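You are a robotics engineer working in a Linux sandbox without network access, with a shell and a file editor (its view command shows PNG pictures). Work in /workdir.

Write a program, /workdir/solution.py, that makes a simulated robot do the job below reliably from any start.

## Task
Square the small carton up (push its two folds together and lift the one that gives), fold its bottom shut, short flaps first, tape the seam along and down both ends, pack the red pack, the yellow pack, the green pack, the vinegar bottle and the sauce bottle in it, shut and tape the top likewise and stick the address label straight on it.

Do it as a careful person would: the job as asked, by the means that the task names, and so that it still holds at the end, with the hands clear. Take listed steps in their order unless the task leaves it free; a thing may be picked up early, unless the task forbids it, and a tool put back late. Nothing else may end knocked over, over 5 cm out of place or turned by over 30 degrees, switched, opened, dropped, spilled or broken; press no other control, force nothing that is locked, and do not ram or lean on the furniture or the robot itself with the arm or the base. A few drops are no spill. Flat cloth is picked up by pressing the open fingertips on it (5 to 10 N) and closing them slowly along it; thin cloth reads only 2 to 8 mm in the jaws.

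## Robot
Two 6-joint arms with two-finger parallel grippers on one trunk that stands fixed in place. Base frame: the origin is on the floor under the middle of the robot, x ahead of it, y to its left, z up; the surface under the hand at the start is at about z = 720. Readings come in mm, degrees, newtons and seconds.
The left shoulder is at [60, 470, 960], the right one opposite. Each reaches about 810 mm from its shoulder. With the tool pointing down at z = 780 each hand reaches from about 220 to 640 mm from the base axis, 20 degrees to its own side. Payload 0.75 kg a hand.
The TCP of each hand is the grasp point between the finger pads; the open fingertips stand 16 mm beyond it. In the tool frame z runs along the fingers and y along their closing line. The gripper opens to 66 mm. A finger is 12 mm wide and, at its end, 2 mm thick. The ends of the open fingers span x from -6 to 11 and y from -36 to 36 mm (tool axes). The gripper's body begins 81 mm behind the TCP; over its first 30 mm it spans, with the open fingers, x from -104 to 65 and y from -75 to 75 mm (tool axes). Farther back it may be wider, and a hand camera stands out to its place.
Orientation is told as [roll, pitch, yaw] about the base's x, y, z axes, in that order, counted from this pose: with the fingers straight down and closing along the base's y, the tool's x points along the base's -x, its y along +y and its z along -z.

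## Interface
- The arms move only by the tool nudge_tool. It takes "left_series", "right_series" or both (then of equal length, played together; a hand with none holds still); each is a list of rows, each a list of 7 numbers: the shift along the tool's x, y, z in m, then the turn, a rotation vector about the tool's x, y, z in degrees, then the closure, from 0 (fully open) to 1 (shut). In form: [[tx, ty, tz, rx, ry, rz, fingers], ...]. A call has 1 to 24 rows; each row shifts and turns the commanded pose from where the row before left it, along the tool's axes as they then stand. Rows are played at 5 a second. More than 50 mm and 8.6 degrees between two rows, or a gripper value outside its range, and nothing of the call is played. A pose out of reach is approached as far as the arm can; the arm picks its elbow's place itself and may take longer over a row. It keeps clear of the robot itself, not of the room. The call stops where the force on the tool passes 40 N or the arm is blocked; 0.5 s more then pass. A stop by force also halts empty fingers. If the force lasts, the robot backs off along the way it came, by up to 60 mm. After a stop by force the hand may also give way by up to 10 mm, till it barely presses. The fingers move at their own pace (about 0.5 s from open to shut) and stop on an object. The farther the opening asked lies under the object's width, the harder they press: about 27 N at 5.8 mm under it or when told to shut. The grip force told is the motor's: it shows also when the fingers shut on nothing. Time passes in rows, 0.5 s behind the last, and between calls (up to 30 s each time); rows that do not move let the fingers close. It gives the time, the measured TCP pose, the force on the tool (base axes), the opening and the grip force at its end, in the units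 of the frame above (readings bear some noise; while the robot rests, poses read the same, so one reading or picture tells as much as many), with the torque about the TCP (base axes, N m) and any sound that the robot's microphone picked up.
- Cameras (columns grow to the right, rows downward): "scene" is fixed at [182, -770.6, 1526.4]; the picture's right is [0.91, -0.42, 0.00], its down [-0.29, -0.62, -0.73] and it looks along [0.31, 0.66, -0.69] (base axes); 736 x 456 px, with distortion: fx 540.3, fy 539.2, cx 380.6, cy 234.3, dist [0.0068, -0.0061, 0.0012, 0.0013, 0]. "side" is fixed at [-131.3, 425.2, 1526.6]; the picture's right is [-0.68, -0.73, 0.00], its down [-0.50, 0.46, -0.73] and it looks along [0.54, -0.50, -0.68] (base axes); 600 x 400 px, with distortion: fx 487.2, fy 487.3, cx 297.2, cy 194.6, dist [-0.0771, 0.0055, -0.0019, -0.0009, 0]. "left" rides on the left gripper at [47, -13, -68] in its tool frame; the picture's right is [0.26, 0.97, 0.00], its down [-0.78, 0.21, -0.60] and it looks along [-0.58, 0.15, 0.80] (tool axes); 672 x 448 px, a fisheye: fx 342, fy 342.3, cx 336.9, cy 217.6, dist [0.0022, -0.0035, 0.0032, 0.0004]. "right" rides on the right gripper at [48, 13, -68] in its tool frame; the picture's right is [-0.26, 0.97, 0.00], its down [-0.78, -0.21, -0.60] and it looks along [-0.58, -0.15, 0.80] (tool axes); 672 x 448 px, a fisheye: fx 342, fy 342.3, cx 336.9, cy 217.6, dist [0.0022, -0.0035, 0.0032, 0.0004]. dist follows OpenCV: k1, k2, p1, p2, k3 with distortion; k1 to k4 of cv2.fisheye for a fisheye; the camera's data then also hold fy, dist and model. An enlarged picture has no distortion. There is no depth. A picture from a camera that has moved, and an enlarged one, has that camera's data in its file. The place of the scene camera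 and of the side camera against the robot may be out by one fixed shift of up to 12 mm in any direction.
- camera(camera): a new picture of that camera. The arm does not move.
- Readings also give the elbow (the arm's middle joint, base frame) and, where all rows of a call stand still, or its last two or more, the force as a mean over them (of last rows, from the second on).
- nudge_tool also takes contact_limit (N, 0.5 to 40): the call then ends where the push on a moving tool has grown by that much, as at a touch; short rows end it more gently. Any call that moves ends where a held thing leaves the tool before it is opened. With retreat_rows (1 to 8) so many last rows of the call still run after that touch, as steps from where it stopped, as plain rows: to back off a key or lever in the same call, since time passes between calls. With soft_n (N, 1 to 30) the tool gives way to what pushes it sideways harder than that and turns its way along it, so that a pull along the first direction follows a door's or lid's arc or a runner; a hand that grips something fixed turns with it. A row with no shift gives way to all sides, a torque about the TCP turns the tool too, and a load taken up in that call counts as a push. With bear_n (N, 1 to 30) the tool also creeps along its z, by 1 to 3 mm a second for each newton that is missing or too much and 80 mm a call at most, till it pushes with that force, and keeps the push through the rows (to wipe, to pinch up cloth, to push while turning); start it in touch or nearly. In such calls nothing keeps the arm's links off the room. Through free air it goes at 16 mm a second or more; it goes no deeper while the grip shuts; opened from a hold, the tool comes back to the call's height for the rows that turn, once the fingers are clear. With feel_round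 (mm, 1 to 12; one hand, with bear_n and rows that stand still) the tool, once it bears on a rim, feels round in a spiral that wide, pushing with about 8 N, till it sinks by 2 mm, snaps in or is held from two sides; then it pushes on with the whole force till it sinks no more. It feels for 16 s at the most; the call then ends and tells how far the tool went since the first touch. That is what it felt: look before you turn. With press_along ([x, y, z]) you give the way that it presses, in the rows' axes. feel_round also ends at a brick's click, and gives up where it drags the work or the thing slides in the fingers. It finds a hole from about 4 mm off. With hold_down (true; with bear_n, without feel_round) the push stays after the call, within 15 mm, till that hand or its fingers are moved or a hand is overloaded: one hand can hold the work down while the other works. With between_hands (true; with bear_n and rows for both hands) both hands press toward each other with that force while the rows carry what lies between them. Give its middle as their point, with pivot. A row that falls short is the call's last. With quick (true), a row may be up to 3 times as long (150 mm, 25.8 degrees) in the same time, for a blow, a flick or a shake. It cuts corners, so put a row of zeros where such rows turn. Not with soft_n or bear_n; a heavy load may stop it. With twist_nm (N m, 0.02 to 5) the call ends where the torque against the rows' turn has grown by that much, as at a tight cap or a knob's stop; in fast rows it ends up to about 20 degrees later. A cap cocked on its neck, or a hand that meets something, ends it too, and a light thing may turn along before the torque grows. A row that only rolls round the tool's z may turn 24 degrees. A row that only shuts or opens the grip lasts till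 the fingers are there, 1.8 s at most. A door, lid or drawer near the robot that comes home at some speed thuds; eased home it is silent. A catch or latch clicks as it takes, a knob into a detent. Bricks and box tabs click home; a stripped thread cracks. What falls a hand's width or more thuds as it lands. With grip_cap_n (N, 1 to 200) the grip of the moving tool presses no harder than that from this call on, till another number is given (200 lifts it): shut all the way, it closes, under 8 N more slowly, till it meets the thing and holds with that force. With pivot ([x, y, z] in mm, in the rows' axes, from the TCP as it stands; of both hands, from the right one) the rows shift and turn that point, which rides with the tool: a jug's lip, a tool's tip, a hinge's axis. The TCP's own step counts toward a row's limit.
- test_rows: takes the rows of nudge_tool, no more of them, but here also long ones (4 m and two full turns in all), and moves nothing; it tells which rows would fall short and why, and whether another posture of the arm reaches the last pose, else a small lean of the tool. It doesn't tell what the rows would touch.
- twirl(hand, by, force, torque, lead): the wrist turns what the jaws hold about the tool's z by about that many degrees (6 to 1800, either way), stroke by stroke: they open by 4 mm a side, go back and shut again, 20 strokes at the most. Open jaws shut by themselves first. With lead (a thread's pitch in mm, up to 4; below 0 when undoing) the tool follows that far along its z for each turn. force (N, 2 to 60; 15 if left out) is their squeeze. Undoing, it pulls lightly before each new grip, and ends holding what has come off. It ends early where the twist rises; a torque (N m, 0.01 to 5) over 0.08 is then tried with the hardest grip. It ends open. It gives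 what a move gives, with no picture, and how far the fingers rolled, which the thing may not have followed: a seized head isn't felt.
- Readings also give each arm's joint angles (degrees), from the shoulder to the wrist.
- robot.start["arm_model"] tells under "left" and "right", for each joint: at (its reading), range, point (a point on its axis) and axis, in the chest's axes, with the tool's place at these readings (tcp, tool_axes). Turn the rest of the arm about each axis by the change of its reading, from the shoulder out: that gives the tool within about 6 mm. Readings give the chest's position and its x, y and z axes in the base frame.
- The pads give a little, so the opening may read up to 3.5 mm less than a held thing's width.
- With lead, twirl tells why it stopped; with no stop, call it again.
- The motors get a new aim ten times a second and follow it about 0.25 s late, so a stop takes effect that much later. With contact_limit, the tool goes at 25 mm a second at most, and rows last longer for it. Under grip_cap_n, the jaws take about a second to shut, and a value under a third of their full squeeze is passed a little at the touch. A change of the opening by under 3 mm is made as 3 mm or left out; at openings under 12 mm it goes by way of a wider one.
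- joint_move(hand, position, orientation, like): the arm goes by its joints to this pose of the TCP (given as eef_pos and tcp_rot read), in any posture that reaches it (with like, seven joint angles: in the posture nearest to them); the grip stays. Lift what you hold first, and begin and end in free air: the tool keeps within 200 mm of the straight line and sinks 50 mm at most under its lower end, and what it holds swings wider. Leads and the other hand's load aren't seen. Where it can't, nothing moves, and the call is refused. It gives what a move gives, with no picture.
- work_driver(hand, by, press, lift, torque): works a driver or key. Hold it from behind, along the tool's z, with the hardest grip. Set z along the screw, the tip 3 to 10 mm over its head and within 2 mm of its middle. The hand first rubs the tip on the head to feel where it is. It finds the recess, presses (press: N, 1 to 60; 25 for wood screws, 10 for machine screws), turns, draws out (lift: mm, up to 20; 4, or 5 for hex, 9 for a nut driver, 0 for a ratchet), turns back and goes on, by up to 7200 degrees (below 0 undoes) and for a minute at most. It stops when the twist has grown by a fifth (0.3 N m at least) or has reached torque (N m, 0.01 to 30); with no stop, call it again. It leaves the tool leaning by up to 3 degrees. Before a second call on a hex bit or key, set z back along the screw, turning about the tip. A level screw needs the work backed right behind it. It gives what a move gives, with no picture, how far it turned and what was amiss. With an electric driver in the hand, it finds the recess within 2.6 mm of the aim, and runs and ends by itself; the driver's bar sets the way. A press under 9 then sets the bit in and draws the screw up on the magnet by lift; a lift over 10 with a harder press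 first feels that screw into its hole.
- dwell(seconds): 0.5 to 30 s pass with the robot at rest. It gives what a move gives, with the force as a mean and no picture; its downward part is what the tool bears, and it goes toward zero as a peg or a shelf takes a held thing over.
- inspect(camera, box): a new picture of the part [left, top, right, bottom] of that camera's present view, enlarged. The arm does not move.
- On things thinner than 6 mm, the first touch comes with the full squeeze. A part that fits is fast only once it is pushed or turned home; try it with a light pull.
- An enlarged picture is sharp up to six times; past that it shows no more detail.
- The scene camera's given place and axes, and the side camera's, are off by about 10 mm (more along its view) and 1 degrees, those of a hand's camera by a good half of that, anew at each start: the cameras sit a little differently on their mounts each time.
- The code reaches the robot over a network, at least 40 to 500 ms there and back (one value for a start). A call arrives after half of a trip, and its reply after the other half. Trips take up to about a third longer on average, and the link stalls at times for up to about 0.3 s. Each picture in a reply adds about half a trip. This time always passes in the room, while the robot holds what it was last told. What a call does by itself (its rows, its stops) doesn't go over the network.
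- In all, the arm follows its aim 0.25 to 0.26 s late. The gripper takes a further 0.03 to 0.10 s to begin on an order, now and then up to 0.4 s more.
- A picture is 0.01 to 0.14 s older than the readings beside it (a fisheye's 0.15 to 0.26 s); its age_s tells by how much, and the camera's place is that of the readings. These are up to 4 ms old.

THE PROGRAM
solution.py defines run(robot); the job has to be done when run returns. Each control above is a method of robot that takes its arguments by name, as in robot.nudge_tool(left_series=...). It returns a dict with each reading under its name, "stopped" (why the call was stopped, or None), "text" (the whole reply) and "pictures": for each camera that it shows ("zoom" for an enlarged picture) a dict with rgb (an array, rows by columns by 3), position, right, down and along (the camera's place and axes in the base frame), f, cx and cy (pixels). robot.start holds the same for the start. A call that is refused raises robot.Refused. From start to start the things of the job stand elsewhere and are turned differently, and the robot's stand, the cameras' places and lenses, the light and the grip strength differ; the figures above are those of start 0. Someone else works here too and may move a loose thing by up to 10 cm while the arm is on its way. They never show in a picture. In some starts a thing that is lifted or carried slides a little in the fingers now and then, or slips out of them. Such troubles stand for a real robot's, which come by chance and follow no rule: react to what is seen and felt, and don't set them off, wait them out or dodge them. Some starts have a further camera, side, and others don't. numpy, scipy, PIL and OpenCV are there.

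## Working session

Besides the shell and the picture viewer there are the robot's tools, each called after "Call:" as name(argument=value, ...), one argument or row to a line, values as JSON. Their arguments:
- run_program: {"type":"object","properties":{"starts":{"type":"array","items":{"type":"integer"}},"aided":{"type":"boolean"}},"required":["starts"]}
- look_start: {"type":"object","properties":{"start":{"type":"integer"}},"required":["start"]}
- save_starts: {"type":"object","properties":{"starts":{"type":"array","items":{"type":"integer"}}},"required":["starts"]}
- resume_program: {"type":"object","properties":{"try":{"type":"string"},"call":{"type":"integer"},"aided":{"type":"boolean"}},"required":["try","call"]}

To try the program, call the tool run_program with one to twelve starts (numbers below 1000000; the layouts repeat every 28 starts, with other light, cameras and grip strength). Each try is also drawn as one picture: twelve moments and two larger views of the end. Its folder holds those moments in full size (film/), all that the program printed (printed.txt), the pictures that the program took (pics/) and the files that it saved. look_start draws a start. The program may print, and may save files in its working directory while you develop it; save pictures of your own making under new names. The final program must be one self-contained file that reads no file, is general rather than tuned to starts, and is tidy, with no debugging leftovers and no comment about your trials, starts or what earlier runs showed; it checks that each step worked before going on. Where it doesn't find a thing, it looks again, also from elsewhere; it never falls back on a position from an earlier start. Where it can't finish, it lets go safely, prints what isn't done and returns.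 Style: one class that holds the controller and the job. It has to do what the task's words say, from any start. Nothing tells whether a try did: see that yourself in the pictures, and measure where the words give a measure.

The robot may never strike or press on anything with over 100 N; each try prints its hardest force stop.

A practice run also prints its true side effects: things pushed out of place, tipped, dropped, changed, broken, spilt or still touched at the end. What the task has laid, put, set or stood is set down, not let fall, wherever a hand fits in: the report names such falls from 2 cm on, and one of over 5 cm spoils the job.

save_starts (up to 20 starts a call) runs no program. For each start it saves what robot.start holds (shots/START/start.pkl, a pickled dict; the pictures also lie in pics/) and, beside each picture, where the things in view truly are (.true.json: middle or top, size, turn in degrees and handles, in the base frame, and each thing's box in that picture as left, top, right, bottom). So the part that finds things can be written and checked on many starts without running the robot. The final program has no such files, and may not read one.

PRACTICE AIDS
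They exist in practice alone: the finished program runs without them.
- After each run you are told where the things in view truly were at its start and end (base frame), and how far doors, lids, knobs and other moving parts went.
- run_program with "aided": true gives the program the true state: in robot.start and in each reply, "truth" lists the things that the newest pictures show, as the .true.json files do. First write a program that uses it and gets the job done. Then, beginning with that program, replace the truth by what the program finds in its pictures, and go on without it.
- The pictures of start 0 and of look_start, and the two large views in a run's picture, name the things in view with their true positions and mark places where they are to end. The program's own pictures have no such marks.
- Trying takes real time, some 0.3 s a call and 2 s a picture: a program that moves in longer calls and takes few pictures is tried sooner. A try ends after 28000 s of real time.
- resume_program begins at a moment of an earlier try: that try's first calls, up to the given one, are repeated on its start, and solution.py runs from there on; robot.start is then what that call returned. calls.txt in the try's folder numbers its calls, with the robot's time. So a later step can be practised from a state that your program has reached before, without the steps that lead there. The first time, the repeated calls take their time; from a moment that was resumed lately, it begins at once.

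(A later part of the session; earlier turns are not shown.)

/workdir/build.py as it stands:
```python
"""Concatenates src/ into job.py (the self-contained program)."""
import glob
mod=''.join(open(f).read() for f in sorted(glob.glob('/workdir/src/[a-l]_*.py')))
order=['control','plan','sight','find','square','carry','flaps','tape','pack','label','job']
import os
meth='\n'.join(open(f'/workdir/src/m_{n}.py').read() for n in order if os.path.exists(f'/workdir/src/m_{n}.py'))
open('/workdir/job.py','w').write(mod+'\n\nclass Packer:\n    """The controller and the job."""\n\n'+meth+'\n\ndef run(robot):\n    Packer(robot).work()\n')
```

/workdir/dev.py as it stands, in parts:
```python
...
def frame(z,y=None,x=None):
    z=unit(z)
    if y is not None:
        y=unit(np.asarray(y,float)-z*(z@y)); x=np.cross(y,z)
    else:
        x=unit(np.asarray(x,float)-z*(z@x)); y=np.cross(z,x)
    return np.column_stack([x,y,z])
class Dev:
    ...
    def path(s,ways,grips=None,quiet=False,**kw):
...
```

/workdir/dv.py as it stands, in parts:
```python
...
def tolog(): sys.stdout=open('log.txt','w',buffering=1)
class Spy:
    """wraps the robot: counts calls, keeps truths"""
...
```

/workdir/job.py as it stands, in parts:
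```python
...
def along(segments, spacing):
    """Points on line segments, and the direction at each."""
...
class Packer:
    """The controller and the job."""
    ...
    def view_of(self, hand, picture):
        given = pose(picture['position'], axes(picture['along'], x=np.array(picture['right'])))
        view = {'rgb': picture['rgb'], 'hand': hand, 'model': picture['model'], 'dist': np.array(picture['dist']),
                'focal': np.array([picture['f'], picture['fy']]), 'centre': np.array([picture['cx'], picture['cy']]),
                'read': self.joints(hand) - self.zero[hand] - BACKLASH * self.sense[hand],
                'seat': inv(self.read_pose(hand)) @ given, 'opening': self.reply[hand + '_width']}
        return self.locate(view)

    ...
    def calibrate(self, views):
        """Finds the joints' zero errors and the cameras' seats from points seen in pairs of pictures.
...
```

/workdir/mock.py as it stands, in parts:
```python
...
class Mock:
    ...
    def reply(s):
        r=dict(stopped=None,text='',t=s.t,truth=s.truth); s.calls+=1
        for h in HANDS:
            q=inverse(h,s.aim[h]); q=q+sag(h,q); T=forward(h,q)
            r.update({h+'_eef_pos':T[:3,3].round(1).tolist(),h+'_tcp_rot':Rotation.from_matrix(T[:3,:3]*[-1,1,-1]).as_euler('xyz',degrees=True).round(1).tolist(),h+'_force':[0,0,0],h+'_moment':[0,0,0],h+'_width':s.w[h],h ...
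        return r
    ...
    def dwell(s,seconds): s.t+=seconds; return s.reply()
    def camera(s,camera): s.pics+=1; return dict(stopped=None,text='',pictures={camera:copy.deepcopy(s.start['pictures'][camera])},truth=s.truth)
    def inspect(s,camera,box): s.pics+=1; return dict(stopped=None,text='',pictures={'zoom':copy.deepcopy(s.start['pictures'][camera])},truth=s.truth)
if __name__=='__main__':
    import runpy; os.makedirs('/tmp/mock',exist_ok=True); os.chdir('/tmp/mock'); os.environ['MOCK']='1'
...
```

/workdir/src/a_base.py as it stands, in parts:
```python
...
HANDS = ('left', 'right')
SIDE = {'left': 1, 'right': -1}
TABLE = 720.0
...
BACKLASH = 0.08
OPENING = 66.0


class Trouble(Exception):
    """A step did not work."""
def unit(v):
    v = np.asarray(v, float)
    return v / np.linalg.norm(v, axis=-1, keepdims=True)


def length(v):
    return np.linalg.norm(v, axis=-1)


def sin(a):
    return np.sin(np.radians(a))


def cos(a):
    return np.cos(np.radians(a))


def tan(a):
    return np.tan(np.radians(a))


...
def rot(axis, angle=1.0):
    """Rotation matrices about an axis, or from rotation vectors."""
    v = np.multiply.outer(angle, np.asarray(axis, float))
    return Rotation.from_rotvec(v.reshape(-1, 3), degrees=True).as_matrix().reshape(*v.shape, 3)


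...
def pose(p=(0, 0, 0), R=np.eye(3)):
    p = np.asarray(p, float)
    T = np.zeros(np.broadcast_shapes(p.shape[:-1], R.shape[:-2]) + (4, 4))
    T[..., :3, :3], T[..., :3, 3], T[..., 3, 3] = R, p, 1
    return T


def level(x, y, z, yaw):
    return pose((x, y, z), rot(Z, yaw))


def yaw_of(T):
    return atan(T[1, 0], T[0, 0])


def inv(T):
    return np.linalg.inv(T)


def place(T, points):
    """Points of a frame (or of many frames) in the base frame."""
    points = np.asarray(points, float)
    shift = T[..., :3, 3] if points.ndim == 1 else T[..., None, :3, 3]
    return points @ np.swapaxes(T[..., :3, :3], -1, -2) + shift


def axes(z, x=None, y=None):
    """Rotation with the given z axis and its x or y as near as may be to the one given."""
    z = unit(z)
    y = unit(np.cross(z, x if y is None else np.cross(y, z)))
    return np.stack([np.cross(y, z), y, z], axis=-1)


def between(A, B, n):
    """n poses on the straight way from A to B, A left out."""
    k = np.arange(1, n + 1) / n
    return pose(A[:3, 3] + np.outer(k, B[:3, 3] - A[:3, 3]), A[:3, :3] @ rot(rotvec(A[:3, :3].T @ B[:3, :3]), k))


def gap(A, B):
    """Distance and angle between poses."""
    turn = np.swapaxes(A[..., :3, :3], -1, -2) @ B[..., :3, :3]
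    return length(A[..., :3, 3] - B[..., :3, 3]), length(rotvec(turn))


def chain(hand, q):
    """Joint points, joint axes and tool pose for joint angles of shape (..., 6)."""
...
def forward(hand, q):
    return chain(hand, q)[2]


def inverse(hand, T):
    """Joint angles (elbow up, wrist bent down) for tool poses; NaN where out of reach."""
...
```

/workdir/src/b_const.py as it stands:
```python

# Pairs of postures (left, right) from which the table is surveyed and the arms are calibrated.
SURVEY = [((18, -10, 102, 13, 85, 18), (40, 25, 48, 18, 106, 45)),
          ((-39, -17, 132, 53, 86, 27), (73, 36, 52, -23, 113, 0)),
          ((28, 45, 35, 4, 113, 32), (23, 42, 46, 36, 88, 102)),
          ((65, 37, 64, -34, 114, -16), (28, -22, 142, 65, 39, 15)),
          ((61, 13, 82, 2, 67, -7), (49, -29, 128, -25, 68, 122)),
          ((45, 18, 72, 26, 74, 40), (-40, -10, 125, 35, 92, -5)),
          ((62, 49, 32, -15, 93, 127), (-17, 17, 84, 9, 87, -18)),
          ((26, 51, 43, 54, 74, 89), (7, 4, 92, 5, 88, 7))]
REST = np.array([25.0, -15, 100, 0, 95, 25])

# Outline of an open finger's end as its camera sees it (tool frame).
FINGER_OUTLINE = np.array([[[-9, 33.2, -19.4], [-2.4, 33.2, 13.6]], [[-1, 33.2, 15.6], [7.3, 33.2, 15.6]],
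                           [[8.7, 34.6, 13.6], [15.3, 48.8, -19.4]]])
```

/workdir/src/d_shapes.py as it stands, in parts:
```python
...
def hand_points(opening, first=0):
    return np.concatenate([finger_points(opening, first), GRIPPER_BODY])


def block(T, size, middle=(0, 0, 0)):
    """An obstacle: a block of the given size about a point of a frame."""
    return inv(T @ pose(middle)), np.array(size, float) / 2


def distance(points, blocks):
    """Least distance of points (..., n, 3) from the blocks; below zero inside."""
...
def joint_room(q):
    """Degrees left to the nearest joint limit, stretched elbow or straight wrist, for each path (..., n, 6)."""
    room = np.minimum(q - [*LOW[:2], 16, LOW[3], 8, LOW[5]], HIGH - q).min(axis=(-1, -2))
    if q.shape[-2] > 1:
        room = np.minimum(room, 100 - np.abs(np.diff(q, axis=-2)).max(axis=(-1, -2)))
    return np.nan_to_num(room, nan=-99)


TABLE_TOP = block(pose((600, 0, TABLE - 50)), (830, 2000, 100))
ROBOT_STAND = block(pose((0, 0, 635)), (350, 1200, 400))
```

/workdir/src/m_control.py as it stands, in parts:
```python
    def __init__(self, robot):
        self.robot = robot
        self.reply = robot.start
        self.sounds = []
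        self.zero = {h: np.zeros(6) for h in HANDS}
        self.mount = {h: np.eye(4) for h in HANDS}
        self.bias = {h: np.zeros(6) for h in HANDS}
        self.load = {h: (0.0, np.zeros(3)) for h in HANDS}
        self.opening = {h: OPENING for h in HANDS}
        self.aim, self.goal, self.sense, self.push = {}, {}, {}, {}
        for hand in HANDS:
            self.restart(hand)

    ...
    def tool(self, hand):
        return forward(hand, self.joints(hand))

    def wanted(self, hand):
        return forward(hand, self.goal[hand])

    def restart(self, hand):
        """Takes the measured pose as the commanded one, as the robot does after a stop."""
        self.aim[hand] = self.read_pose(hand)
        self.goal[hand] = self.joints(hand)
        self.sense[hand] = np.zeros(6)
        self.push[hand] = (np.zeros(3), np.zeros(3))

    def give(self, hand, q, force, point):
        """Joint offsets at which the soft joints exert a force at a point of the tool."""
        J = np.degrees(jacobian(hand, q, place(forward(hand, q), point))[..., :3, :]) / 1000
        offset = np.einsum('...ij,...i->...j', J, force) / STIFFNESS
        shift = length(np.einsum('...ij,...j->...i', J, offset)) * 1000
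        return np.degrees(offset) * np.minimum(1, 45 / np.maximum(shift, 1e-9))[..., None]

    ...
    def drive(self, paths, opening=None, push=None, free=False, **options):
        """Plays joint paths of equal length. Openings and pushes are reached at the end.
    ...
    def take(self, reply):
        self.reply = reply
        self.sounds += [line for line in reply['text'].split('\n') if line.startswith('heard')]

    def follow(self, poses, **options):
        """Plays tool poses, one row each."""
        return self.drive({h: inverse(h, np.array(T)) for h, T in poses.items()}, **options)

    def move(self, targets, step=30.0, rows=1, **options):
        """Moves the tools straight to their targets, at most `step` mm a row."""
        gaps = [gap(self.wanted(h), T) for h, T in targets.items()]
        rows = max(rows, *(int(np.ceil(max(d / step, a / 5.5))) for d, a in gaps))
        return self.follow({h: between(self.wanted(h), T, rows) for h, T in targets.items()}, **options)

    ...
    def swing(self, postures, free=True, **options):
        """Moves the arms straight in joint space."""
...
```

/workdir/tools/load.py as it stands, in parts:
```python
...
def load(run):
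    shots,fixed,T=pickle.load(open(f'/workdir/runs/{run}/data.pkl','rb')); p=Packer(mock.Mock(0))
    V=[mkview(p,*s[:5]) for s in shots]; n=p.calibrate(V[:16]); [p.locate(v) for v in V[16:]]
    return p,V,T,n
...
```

```bash
cd /workdir; cat >> src/d_shapes.py <<'E'
FAR_SIDE = block(pose((900, 0, 800)), (380, 2000, 360))
HAND_BALLS = np.array([[0, 0, -190, 40], [0, 0, -140, 38], [0, 0, -90, 30], [0, 52, -88, 30], [0, -52, -88, 30],
                       [-80, 0, -118, 36], [52, 0, -82, 28], [0, 36, -45, 26], [0, -36, -45, 26], [3, 0, 0, 22]])


def arm_balls(hand, q):
    """Middles and radii of balls that cover an arm."""
    points, _, T = chain(hand, q)
    k = np.linspace(0, 1, 6)[:-1, None]
    links = [points[..., [i], :] * (1 - k) + points[..., [i + 1], :] * k for i in (1, 2)]
    return np.concatenate(links + [place(T, HAND_BALLS[:, :3])], axis=-2), np.r_[[50] * 6, [42] * 4, HAND_BALLS[:, 3]]


def apart(left, right):
    """Distance between the arms at given joint angles."""
    (a, radii), (b, _) = arm_balls('left', np.nan_to_num(left)), arm_balls('right', np.nan_to_num(right))
    return (length(a[..., :, None, :] - b[..., None, :, :]) - radii - radii[:, None]).min(axis=(-1, -2))


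def ease(hand, poses, points, blocks):
    """How well paths of tool poses (..., n, 4, 4) fit: the lesser of clearance and twice the joints' room."""
    poses = np.asarray(poses)
    score = np.array(2.0 * joint_room(inverse(hand, poses)))
    good = score > 0
    score[good] = np.minimum(score[good], distance(place(poses[good], points), blocks).min(-1))
    return score


def touching(point, R, tip):
    """Tool pose with orientation R that puts `tip` (tool frame) at a point."""
    return pose(np.asarray(point, float) - np.einsum('...ij,...j->...i', R, np.asarray(tip, float)), R)


def spaced(poses, n=3):
    """Poses with n - 1 more between each two."""
    return np.concatenate([poses[:1]] + [between(a, b, n) for a, b in zip(poses, poses[1:])])
E
cat > src/m_plan.py <<'E'
    # ------------------------------------------------------------------ getting about

    def obstacles(self, *but):
        """Blocks for the furniture and for all known things but the named ones."""
        blocks = [ROBOT_STAND, FAR_SIDE] + ([] if 'table' in but else [TABLE_TOP])
        return blocks + [block(T, *SHAPES[name]) for name, T in self.things.items() if name not in but]

    def clearance(self, paths, blocks):
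        """Least room along joint paths, at each step, to the blocks and between the arms."""
        rooms = [apart(*(paths.get(h, self.goal[h]) for h in HANDS)) - 5]
        for hand, q in paths.items():
            points = np.concatenate([hand_points(self.opening[hand]), self.held[hand]])
            forearm = arm_balls(hand, q)[0][..., 5:10, :]
            rooms += [distance(place(forward(hand, q), points), blocks), distance(forearm, blocks) - 42]
        return np.min(rooms, axis=0)

    def raised(self, hand, q, height):
        """A posture above the given one, drawn toward the shoulder as far as the reach needs."""
        T = forward(hand, q)
        back = unit([60 - T[0, 3], 470 * SIDE[hand] - T[1, 3], 0])
        for pull in range(0, 160, 20):
            high = inverse(hand, pose(height * Z + pull * back) @ T)
            if joint_room(high[None]) > 4:
                return high
        return q

    def route(self, postures, blocks):
        """The roomiest of a few ways through joint space, as a list of postures for all the hands."""
        best = (-np.inf, None)
        for first, rest, last in itertools.product((0, 70, 160), (False, True), (0, 70, 160)):
            stops = [{h: self.goal[h] for h in postures}]
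            stops += [{h: self.raised(h, self.goal[h], first) for h in postures}] if first else []
            stops += [{h: REST for h in postures}] if rest else []
            stops += [{h: self.raised(h, q, last) for h, q in postures.items()}] if last else []
            stops += [postures]
            room = self.clearance({h: np.concatenate([np.linspace(a[h], b[h], 16) for a, b in zip(stops, stops[1:])])
                                   for h in postures}, blocks)
            needed = np.minimum(25, np.minimum(room[0] + np.arange(len(room)), room[-1] + np.arange(len(room))[::-1]))
            score = min((room - needed).min(), -4) - 0.5 * len(stops) - 0.6 * rest
            if score > best[0]:
                best = (score, stops[1:], room.min() - min(room[0], room[-1], 8))
            if score >= -5:
                break
        return best[1] if best[2] > -3 else None

    def travel(self, targets, opening=None):
        """Brings hands to poses or postures by a clear way."""
        postures = {h: np.asarray(T, float) if np.ndim(T) == 1 else inverse(h, T) for h, T in targets.items()}
        if np.isnan(list(postures.values())).any():
            raise Trouble('a place is out of reach')
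        stops = self.route(postures, self.obstacles())
        if stops is None and len(postures) > 1:
            return [self.travel({h: q}, opening) for h, q in
                    sorted(postures.items(), key=lambda item: self.route(dict([item]), self.obstacles()) is None)]
        if stops is None:
            raise Trouble('no clear way for the ' + next(iter(postures)) + ' arm')
        for stop in stops:
            if not self.swing(stop, opening=opening if stop is stops[-1] else None):
                raise Trouble('an arm was stopped on its way')

    def settle(self, targets, tolerance=1.0, tries=3):
        """Moves in free air, then takes out what the readings show to be left."""
        self.move(targets, step=12, free=True)
        for _ in range(tries):
            off = {h: T for h, T in targets.items() if gap(self.tool(h), T)[0] > tolerance}
            if not off:
                break
            self.move(off, free=True)

    def rest(self, *hands):
        self.travel({h: REST for h in hands or HANDS}, opening={h: OPENING for h in hands or HANDS
                                                                if not len(self.held[h])})
E
cat >> src/b_const.py <<'E'

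PACKS = ('red pack', 'yellow pack', 'green pack')
BOTTLES = ('vinegar bottle', 'sauce bottle')
# Size of each thing's block, and its middle in the thing's frame.
SHAPES = {**{name: ((72, 35, 112), (0, 0, 56)) for name in PACKS},
          **{name: ((34, 34, 92), (0, 0, 46)) for name in BOTTLES},
          'tray': ((200, 250, 15), (0, 0, 7.5)), 'feeder': ((120, 118, 75), (0, 0, 37.5)),
          'label': ((100, 114, 4), (0, 0, 0)), 'gun': ((307, 125, 58), (0, 0, 29)),
          'flat carton': ((370, 286, 13), (0, 0, 6.5)), 'box': ((226, 156, 288), (0, 0, 0))}
E
cat > src/m_square.py <<'E'
    # ------------------------------------------------------------------ squaring up

    @staticmethod
    def fold_touch(hand, angle, offset, flip, out=0.0, up=0.0):
        """Fingertip and tool pose, in the flat carton's frame, on a fold when the walls stand at an angle.

        Only the very edge of a fingertip can start a fold: a flat face clamps its two layers.
        """
        angle = np.asarray(angle, float)
        zero = np.zeros(angle.shape)
        if hand == 'left':
            lean, tip = np.interp(angle, [0, 45, 90], [22, 26, 47]), np.array([-2.0, 0, 16])
            R = rot(Y, -lean) @ axes(-Z, x=-X)
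            point = [-35 - 150 * cos(np.minimum(angle, 90)) - out, offset + zero, 2.5 + up + zero]
        else:
            lean, tip = np.interp(angle, [0, 20, 60, 90], [10, 14, 14, 8]), np.array([3, 33.0 * flip, 16])
            R = rot(Y, lean) @ axes(-Z, y=X * flip)
            point = [185 + 150 * np.minimum(cos(angle), 0) + out, offset + zero, 3.7 + 150 * sin(angle) + up]
        return tip, touching(np.stack(point, axis=-1), R, tip)

    def plan_squaring(self):
        """Where the flat carton has to lie, and where on the folds to push, for both hands to fit."""
        flat, blocks = self.things['flat carton'], self.obstacles('flat carton', 'table')
        moves = np.array(list(itertools.product(range(-50, 21, 10), range(-60, 61, 20), range(-18, 19, 6))))
        places = flat @ pose(moves * [1, 1, 0], rot(Z, moves[:, 2]))
        rim = along([[(185 * a, 143 * b, 5), (185 * c, 143 * d, 5)] for a, b, c, d in
                     ((1, 1, 1, -1), (1, -1, -1, -1), (-1, -1, -1, 1), (-1, 1, 1, 1))], 15)[0]
        halfway = flat @ pose(moves * [0.5, 0.5, 0], rot(Z, moves[:, 2] / 2))
        free = np.minimum(distance(place(places, rim), blocks), distance(place(halfway, rim), blocks) + 4)
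        keep = (free > 9) | ~moves.any(1)
        places, effort = places[keep], (length(moves * [1, 1, 3]) / 25 + 8 * moves.any(1))[keep]
        angles, best = np.array([2, 2, 30, 60, 90, 135]), (-np.inf,)
        for offset, flip in itertools.product((0, -25, 25), (1, -1)):
            scores = [ease(hand, places[:, None] @ self.fold_touch(hand, angles, offset, flip, up=80 * np.eye(6)[0])[1],
                           hand_points(OPENING, 8), blocks) for hand in HANDS]
            room = np.minimum(*scores)
            score = np.minimum(room, 22) - effort - abs(offset) / 25
            if score.max() > best[0]:
                best = (score.max(), room[score.argmax()], places[score.argmax()], offset, flip)
        return best[1:]

    def slide_carton(self, target):
        """Presses on the flat carton with both hands and draws it to another place."""
        flat, blocks = self.things['flat carton'], self.obstacles('flat carton', 'table')
        way = np.concatenate([[pose(50 * Z) @ flat, flat], between(flat, target, 12), [pose(50 * Z) @ target]])
        paths = {}
        for hand in HANDS:
            s = SIDE[hand]
            grips = np.array([touching((-s * u, 0, 10), axes(-Z + s * X * tan(lean), y=Y * flip), (3, 0, 16))
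                              for u in (110, 90) for lean in (0, 10, 20) for flip in (1, -1)])
            options = way @ grips[:, None]
            paths[hand] = options[np.minimum(ease(hand, options, hand_points(OPENING, 8), blocks), 30).argmax()]
        self.travel({h: paths[h][0] for h in HANDS}, opening={h: OPENING for h in HANDS})
        self.move({h: pose(6 * Z) @ paths[h][1] for h in HANDS}, step=15, free=True)
        self.move({h: paths[h][1] for h in HANDS}, rows=3, push={h: (-9 * Z, TIP) for h in HANDS})
        drag = {h: 5 * unit(paths[h][-2, :3, 3] - paths[h][1, :3, 3]) for h in HANDS}
        self.follow({h: paths[h][2:5] for h in HANDS}, push={h: (drag[h] - 9 * Z, TIP) for h in HANDS})
        self.follow({h: paths[h][5:-1] for h in HANDS})
        self.move({h: paths[h][-2] for h in HANDS}, rows=2, push={h: (-6 * Z, TIP) for h in HANDS})
        self.move({h: paths[h][-1] for h in HANDS}, step=12, push={h: NO_PUSH for h in HANDS})
        self.things['flat carton'] = target

    def open_sleeve(self, offset, flip, height):
        """Pushes the folds together, lifts the right one and works the creases. False if it stays flat."""
        flat = self.things['flat carton']
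        u, tips, level_of = flat[:3, 0], {h: self.fold_touch(h, 0, 0, flip)[0] for h in HANDS}, {}

        def at(angle, out=0.0, up=0.0, hands=HANDS):
            return {h: flat @ self.fold_touch(h, angle, offset, flip, out, up + level_of.get(h, 0))[1] for h in hands}

        def squeeze(force):
            return {h: (SIDE[h] * force * u, tips[h]) for h in HANDS}

        def tip(hand):
            return place(inv(flat) @ self.tool(hand), tips[hand])

        self.travel(at(2, 9, 80), opening={h: OPENING for h in HANDS})
        self.settle(at(2, 9, 25))
        self.settle(at(2, 9, 6))
        self.move({**at(2, 9, -5, ['left']), **at(2, 9, -11, ['right'])}, step=4)
        level_of = {'left': tip('left')[2], 'right': tip('right')[2] + height}
        self.move(at(2, 9, 7), free=True)
        self.settle(at(2, 7), tolerance=0.7)
        self.move(at(2), rows=4, push=squeeze(2))
        self.note('touch')
        self.move(at(2), rows=3, push=squeeze(10))
        self.move(at(9), rows=4)
        self.move(at(9), rows=4, push=squeeze(25))
        self.note(9)
        for angle, force in ((16, 25), (24, 22), (34, 15)):
            self.move(at(angle), rows=5, push=squeeze(force))
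            self.note(angle)
        if length(tip('right') - tip('left')) > 363:
            self.move(at(4), step=8, push=squeeze(10))
            self.move(at(2, 9), rows=5, push=squeeze(0))
            self.move(at(2, 9, 80), step=15)
            return False
        for angle, force in ((46, 9), (60, 5), (74, 3), (88, 2)):
            self.move(at(angle), rows=5, step=8, push=squeeze(force))
            self.note(angle)
        self.move(at(88, 0, -6, ['right']), rows=4, push={'right': (-2 * u - 7 * Z, tips['right'])})
        self.move(at(88, 25, 20, ['left']), step=12, push={'left': NO_PUSH})
        self.move(at(60, 10, 190, ['left']))
        self.move(at(60, 60, 230, ['left']))
        self.follow(at(np.linspace(92, 137, 14), 0, -2, ['right']), push={'right': (-u - 3 * Z, tips['right'])})
        self.note(135)
        self.take(self.robot.dwell(seconds=9))
        self.follow(at(np.arange(135, 89, -5), 5, 4, ['right']), push={'right': NO_PUSH})
        self.move(at(90, 22, 14, ['right']), step=10)
        self.move(at(90, 22, 70, ['right']))
        del self.things['flat carton']
        self.things['box'] = flat @ pose((75, 0, 76.6), rot(X, -90))
        return True
E
python - <<'E'
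s=open('/workdir/src/m_control.py').read()
s=s.replace("        self.aim, self.goal,","        self.held = {h: np.zeros((0, 3)) for h in HANDS}\n        self.things = {}\n        self.aim, self.goal,")
s=s.replace("self.push[hand] = (np.zeros(3), np.zeros(3))","self.push[hand] = NO_PUSH").replace("np.minimum(1, 45 /","np.minimum(1, 50 /")
open('/workdir/src/m_control.py','w').write(s)
s=open('/workdir/src/a_base.py').read()
s=s.replace("OPENING = 66.0\n","OPENING = 66.0\nTIP = np.array([3, 0, 16.0])\nNO_PUSH = (np.zeros(3), TIP)\n")
open('/workdir/src/a_base.py','w').write(s)
E
cat > src/m_job.py <<'E'
    # ------------------------------------------------------------------ the job

    def survey(self):
        """Looks over the table with both hand cameras and calibrates the arms from the pictures."""
        views = []
        for postures in SURVEY:
            self.swing(dict(zip(HANDS, np.array(postures, float))))
            self.drive({h: [self.goal[h]] * 2 for h in HANDS})
            views += [self.view_of(h, self.robot.camera(camera=h)['pictures'][h]) for h in HANDS]
        if self.calibrate(views) < 200:
            raise Trouble('the cameras show too little to calibrate the arms')
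        return views
E
cat >> dv.py <<'E'
def lv(t,z=TABLE): return level(t['centre'][0],t['centre'][1],z,t['yaw'])
def world(T):
    W={'flat carton':lv(T['small carton'])@pose((75,0,0))}
    for n in PACKS+BOTTLES: W[n]=lv(T[n],726)
    W['tray']=lv(T['yellow pack'])@pose((40,0,0)); W['label']=lv(T['address label'],795); W['feeder']=lv(T['address label'])@pose((0,26,0))
    W['gun']=lv(T['red tape gun']) if 'red tape gun' in T else level(W['feeder'][0,3]+20,W['feeder'][1,3]-160,TABLE,12)
    return W
MOCK=bool(os.environ.get('MOCK'))
class Dev(Packer):
    def __init__(s,robot,state=None):
        Packer.__init__(s,Spy(robot))
        if state:
            d=pickle.load(open(state,'rb')); s.robot.T={**d.pop('_T'),**s.robot.T}; s.robot.n=d.pop('_n'); s.__dict__.update(d)
    def save(s,name):
        d={k:v for k,v in s.__dict__.items() if k not in('robot',)}; d['reply']={k:v for k,v in s.reply.items() if k not in('pictures','truth')}
        pickle.dump(dict(d,_T=s.robot.T,_n=s.robot.n),open(name+'.pkl','wb')); print('SAVED',name,'call',s.robot.n,'t',round(s.reply['t']))
    def carton(s):
        T={t['name']:t for t in s.robot.last.get('truth',[])}; sh=lambda n:''.join(w[0] for w in n.split()[2:])
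        c=T.get('small carton'); return ' '.join(f"{sh(n)}:{t['now']:.0f}" for n,t in sorted(T.items()) if 'now' in t and 'carton' in n and abs(t['now'])>.5 and sh(n)!='bw')+(f" c{[int(x) for x in c['centre']]} {c['yaw']:.0f} {c['tilt']}" if c else '')
    def note(s,tag,hands=HANDS,frame=None):
        F=frame if frame is not None else s.things.get('box',s.things.get('flat carton',np.eye(4))); R=F[:3,:3].T
        print(tag,f"t{s.reply['t']:.0f}",*[f"{h[0]} e{R@(s.tool(h)-s.wanted(h))[:3,3]} F{(R@s.reply[h+'_force']).round().astype(int)}" for h in hands],'|',s.carton(),*s.sounds); s.sounds=[]
    def survey(s):
        if MOCK: s.swing({h:np.array(q,float) for h,q in zip(HANDS,SURVEY[-1])}); return []
        V=Packer.survey(s); pickle.dump((s.zero,s.mount,V,dict(s.robot.T)),open('survey.pkl','wb')); print('zero',*[s.zero[h] for h in HANDS]); return V
    def peek(s,c='scene'): s.robot.camera(camera=c)
def guard(f):
    def run(robot):
        if not MOCK: tolog()
        try: f(robot)
        except Exception: traceback.print_exc(file=sys.stdout)
    return run
E
cat > solution.py <<'E'
import sys; sys.path.insert(0,'/workdir')
from dv import *
@guard
def run(robot):
    p=Dev(robot); p.survey(); p.things=world(p.robot.T); p.save('s0')
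    t=time.time(); room,F,offset,flip=p.plan_squaring(); D=inv(p.things['flat carton'])@F; print('plan',round(room),D[:2,3],round(yaw_of(D)),offset,flip,round(time.time()-t,1))
    if gap(D,np.eye(4))[0]>1 or abs(yaw_of(D))>1:
        p.slide_carton(F); p.peek(); p.note('slid')
        if not MOCK: G=world(p.robot.T)['flat carton']; print('slide error',(inv(F)@G)[:2,3],yaw_of(inv(F)@G)); p.things['flat carton']=G
    p.save('s1'); print(p.open_sleeve(offset,flip,0)); p.rest(); p.peek(); p.note('end'); p.save('s2')
E
sed -i "s/^if __name__=='__main__':/if __name__=='__main__':\n    os.environ['MOCK']='1'/" mock.py; python build.py; python mock.py $(seq 0 27) | grep -E "plan|start|Error|Trouble" | paste - - | cut -c1-150
```

```text
plan 8 [-30.  40.] 18 0 -1 1.8	start 0 calls 45 pics 2 t 73
plan 23 [  0. -60.] -6 -25 1 4.5	start 1 calls 47 pics 2 t 83
plan 22 [  0. -40.] -6 0 -1 1.3	start 2 calls 45 pics 2 t 74
plan 23 [-10. -60.] -12 0 1 3.6	start 3 calls 47 pics 2 t 82
plan 23 [-30. -40.] 0 0 -1 1.7	start 4 calls 45 pics 2 t 74
plan 5 [-30.  20.] -12 0 1 1.2	start 5 calls 47 pics 2 t 82
plan 25 [-30. -20.] -6 0 -1 2.8	start 6 calls 45 pics 2 t 74
plan 19 [-50.  20.] -18 -25 -1 1.0	start 7 calls 44 pics 2 t 73
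plan -3 [-10. -20.] -6 0 -1 0.3	start 8 calls 45 pics 2 t 74
plan 19 [ 10. -40.] -18 25 1 2.5	start 9 calls 47 pics 2 t 82
plan 21 [-30. -60.] -12 -25 -1 1.2	start 10 calls 45 pics 2 t 74
plan 9 [-20. -60.] -6 -25 1 0.7	start 11 calls 48 pics 2 t 85
plan 18 [-30. -40.] -18 -25 -1 1.1	start 12 calls 45 pics 2 t 73
plan 18 [0. 0.] 0 -25 1 3.6	start 13 calls 39 pics 1 t 65
plan 26 [-0.  0.] 0 0 1 1.5	start 14 calls 38 pics 1 t 64
plan 17 [-30. -60.] -18 0 1 1.8	start 15 calls 47 pics 2 t 82
plan 23 [0. 0.] 0 -25 -1 2.7	start 16 calls 38 pics 1 t 63
plan 23 [-20. -60.] -12 -25 -1 2.3	start 17 calls 45 pics 2 t 74
plan 14 [0. 0.] 0 -25 -1 2.6	start 18 calls 39 pics 1 t 65
plan 19 [ 20. -40.] 0 -25 -1 0.6	start 19 calls 45 pics 2 t 75
plan 20 [-50. -60.] 18 -25 -1 2.2	start 20 calls 45 pics 2 t 74
plan 16 [  0. -60.] 18 -25 -1 0.7	    raise Trouble('a place is out of reach')
job.Trouble: a place is out of reach	start 21 calls 1 pics 0 t 3
plan 14 [-40. -60.] -6 -25 -1 1.2	start 22 calls 45 pics 2 t 73
plan 7 [-40. -60.] 6 0 -1 0.9	    raise Trouble('a place is out of reach')
job.Trouble: a place is out of reach	start 23 calls 1 pics 0 t 5
plan 16 [  0. -60.] -6 -25 1 2.5	start 24 calls 47 pics 2 t 83
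plan 29 [0. 0.] 0 -25 1 1.7	start 25 calls 39 pics 1 t 66
plan 11 [0. 0.] 0 -25 -1 1.5	start 26 calls 38 pics 1 t 62
plan 22 [-20. -60.] -6 0 -1 2.4	start 27 calls 45 pics 2 t 74
```

```bash
cd /workdir; ls; wc -l src/*.py
```

```text
__pycache__
arm.py
boxlib.py
build.py
cal
dev.py
dv.py
gunlib.py
job.py
kin.py
mock.py
pics
plan.py
runs
shots
solution.py
src
st.pkl
st026.pkl
st030.pkl
st032.pkl
st036.pkl
st038.pkl
st039.pkl
st041.pkl
st041a.pkl
st042.pkl
st043.pkl
st045.pkl
st048.pkl
st051.pkl
st052.pkl
st054.pkl
st057.pkl
st058.pkl
st060.pkl
start0
tools
view
  175 src/a_base.py
   24 src/b_const.py
   78 src/c_optics.py
   86 src/d_shapes.py
  126 src/m_control.py
   12 src/m_job.py
   72 src/m_plan.py
   92 src/m_sight.py
  113 src/m_square.py
  778 total
```

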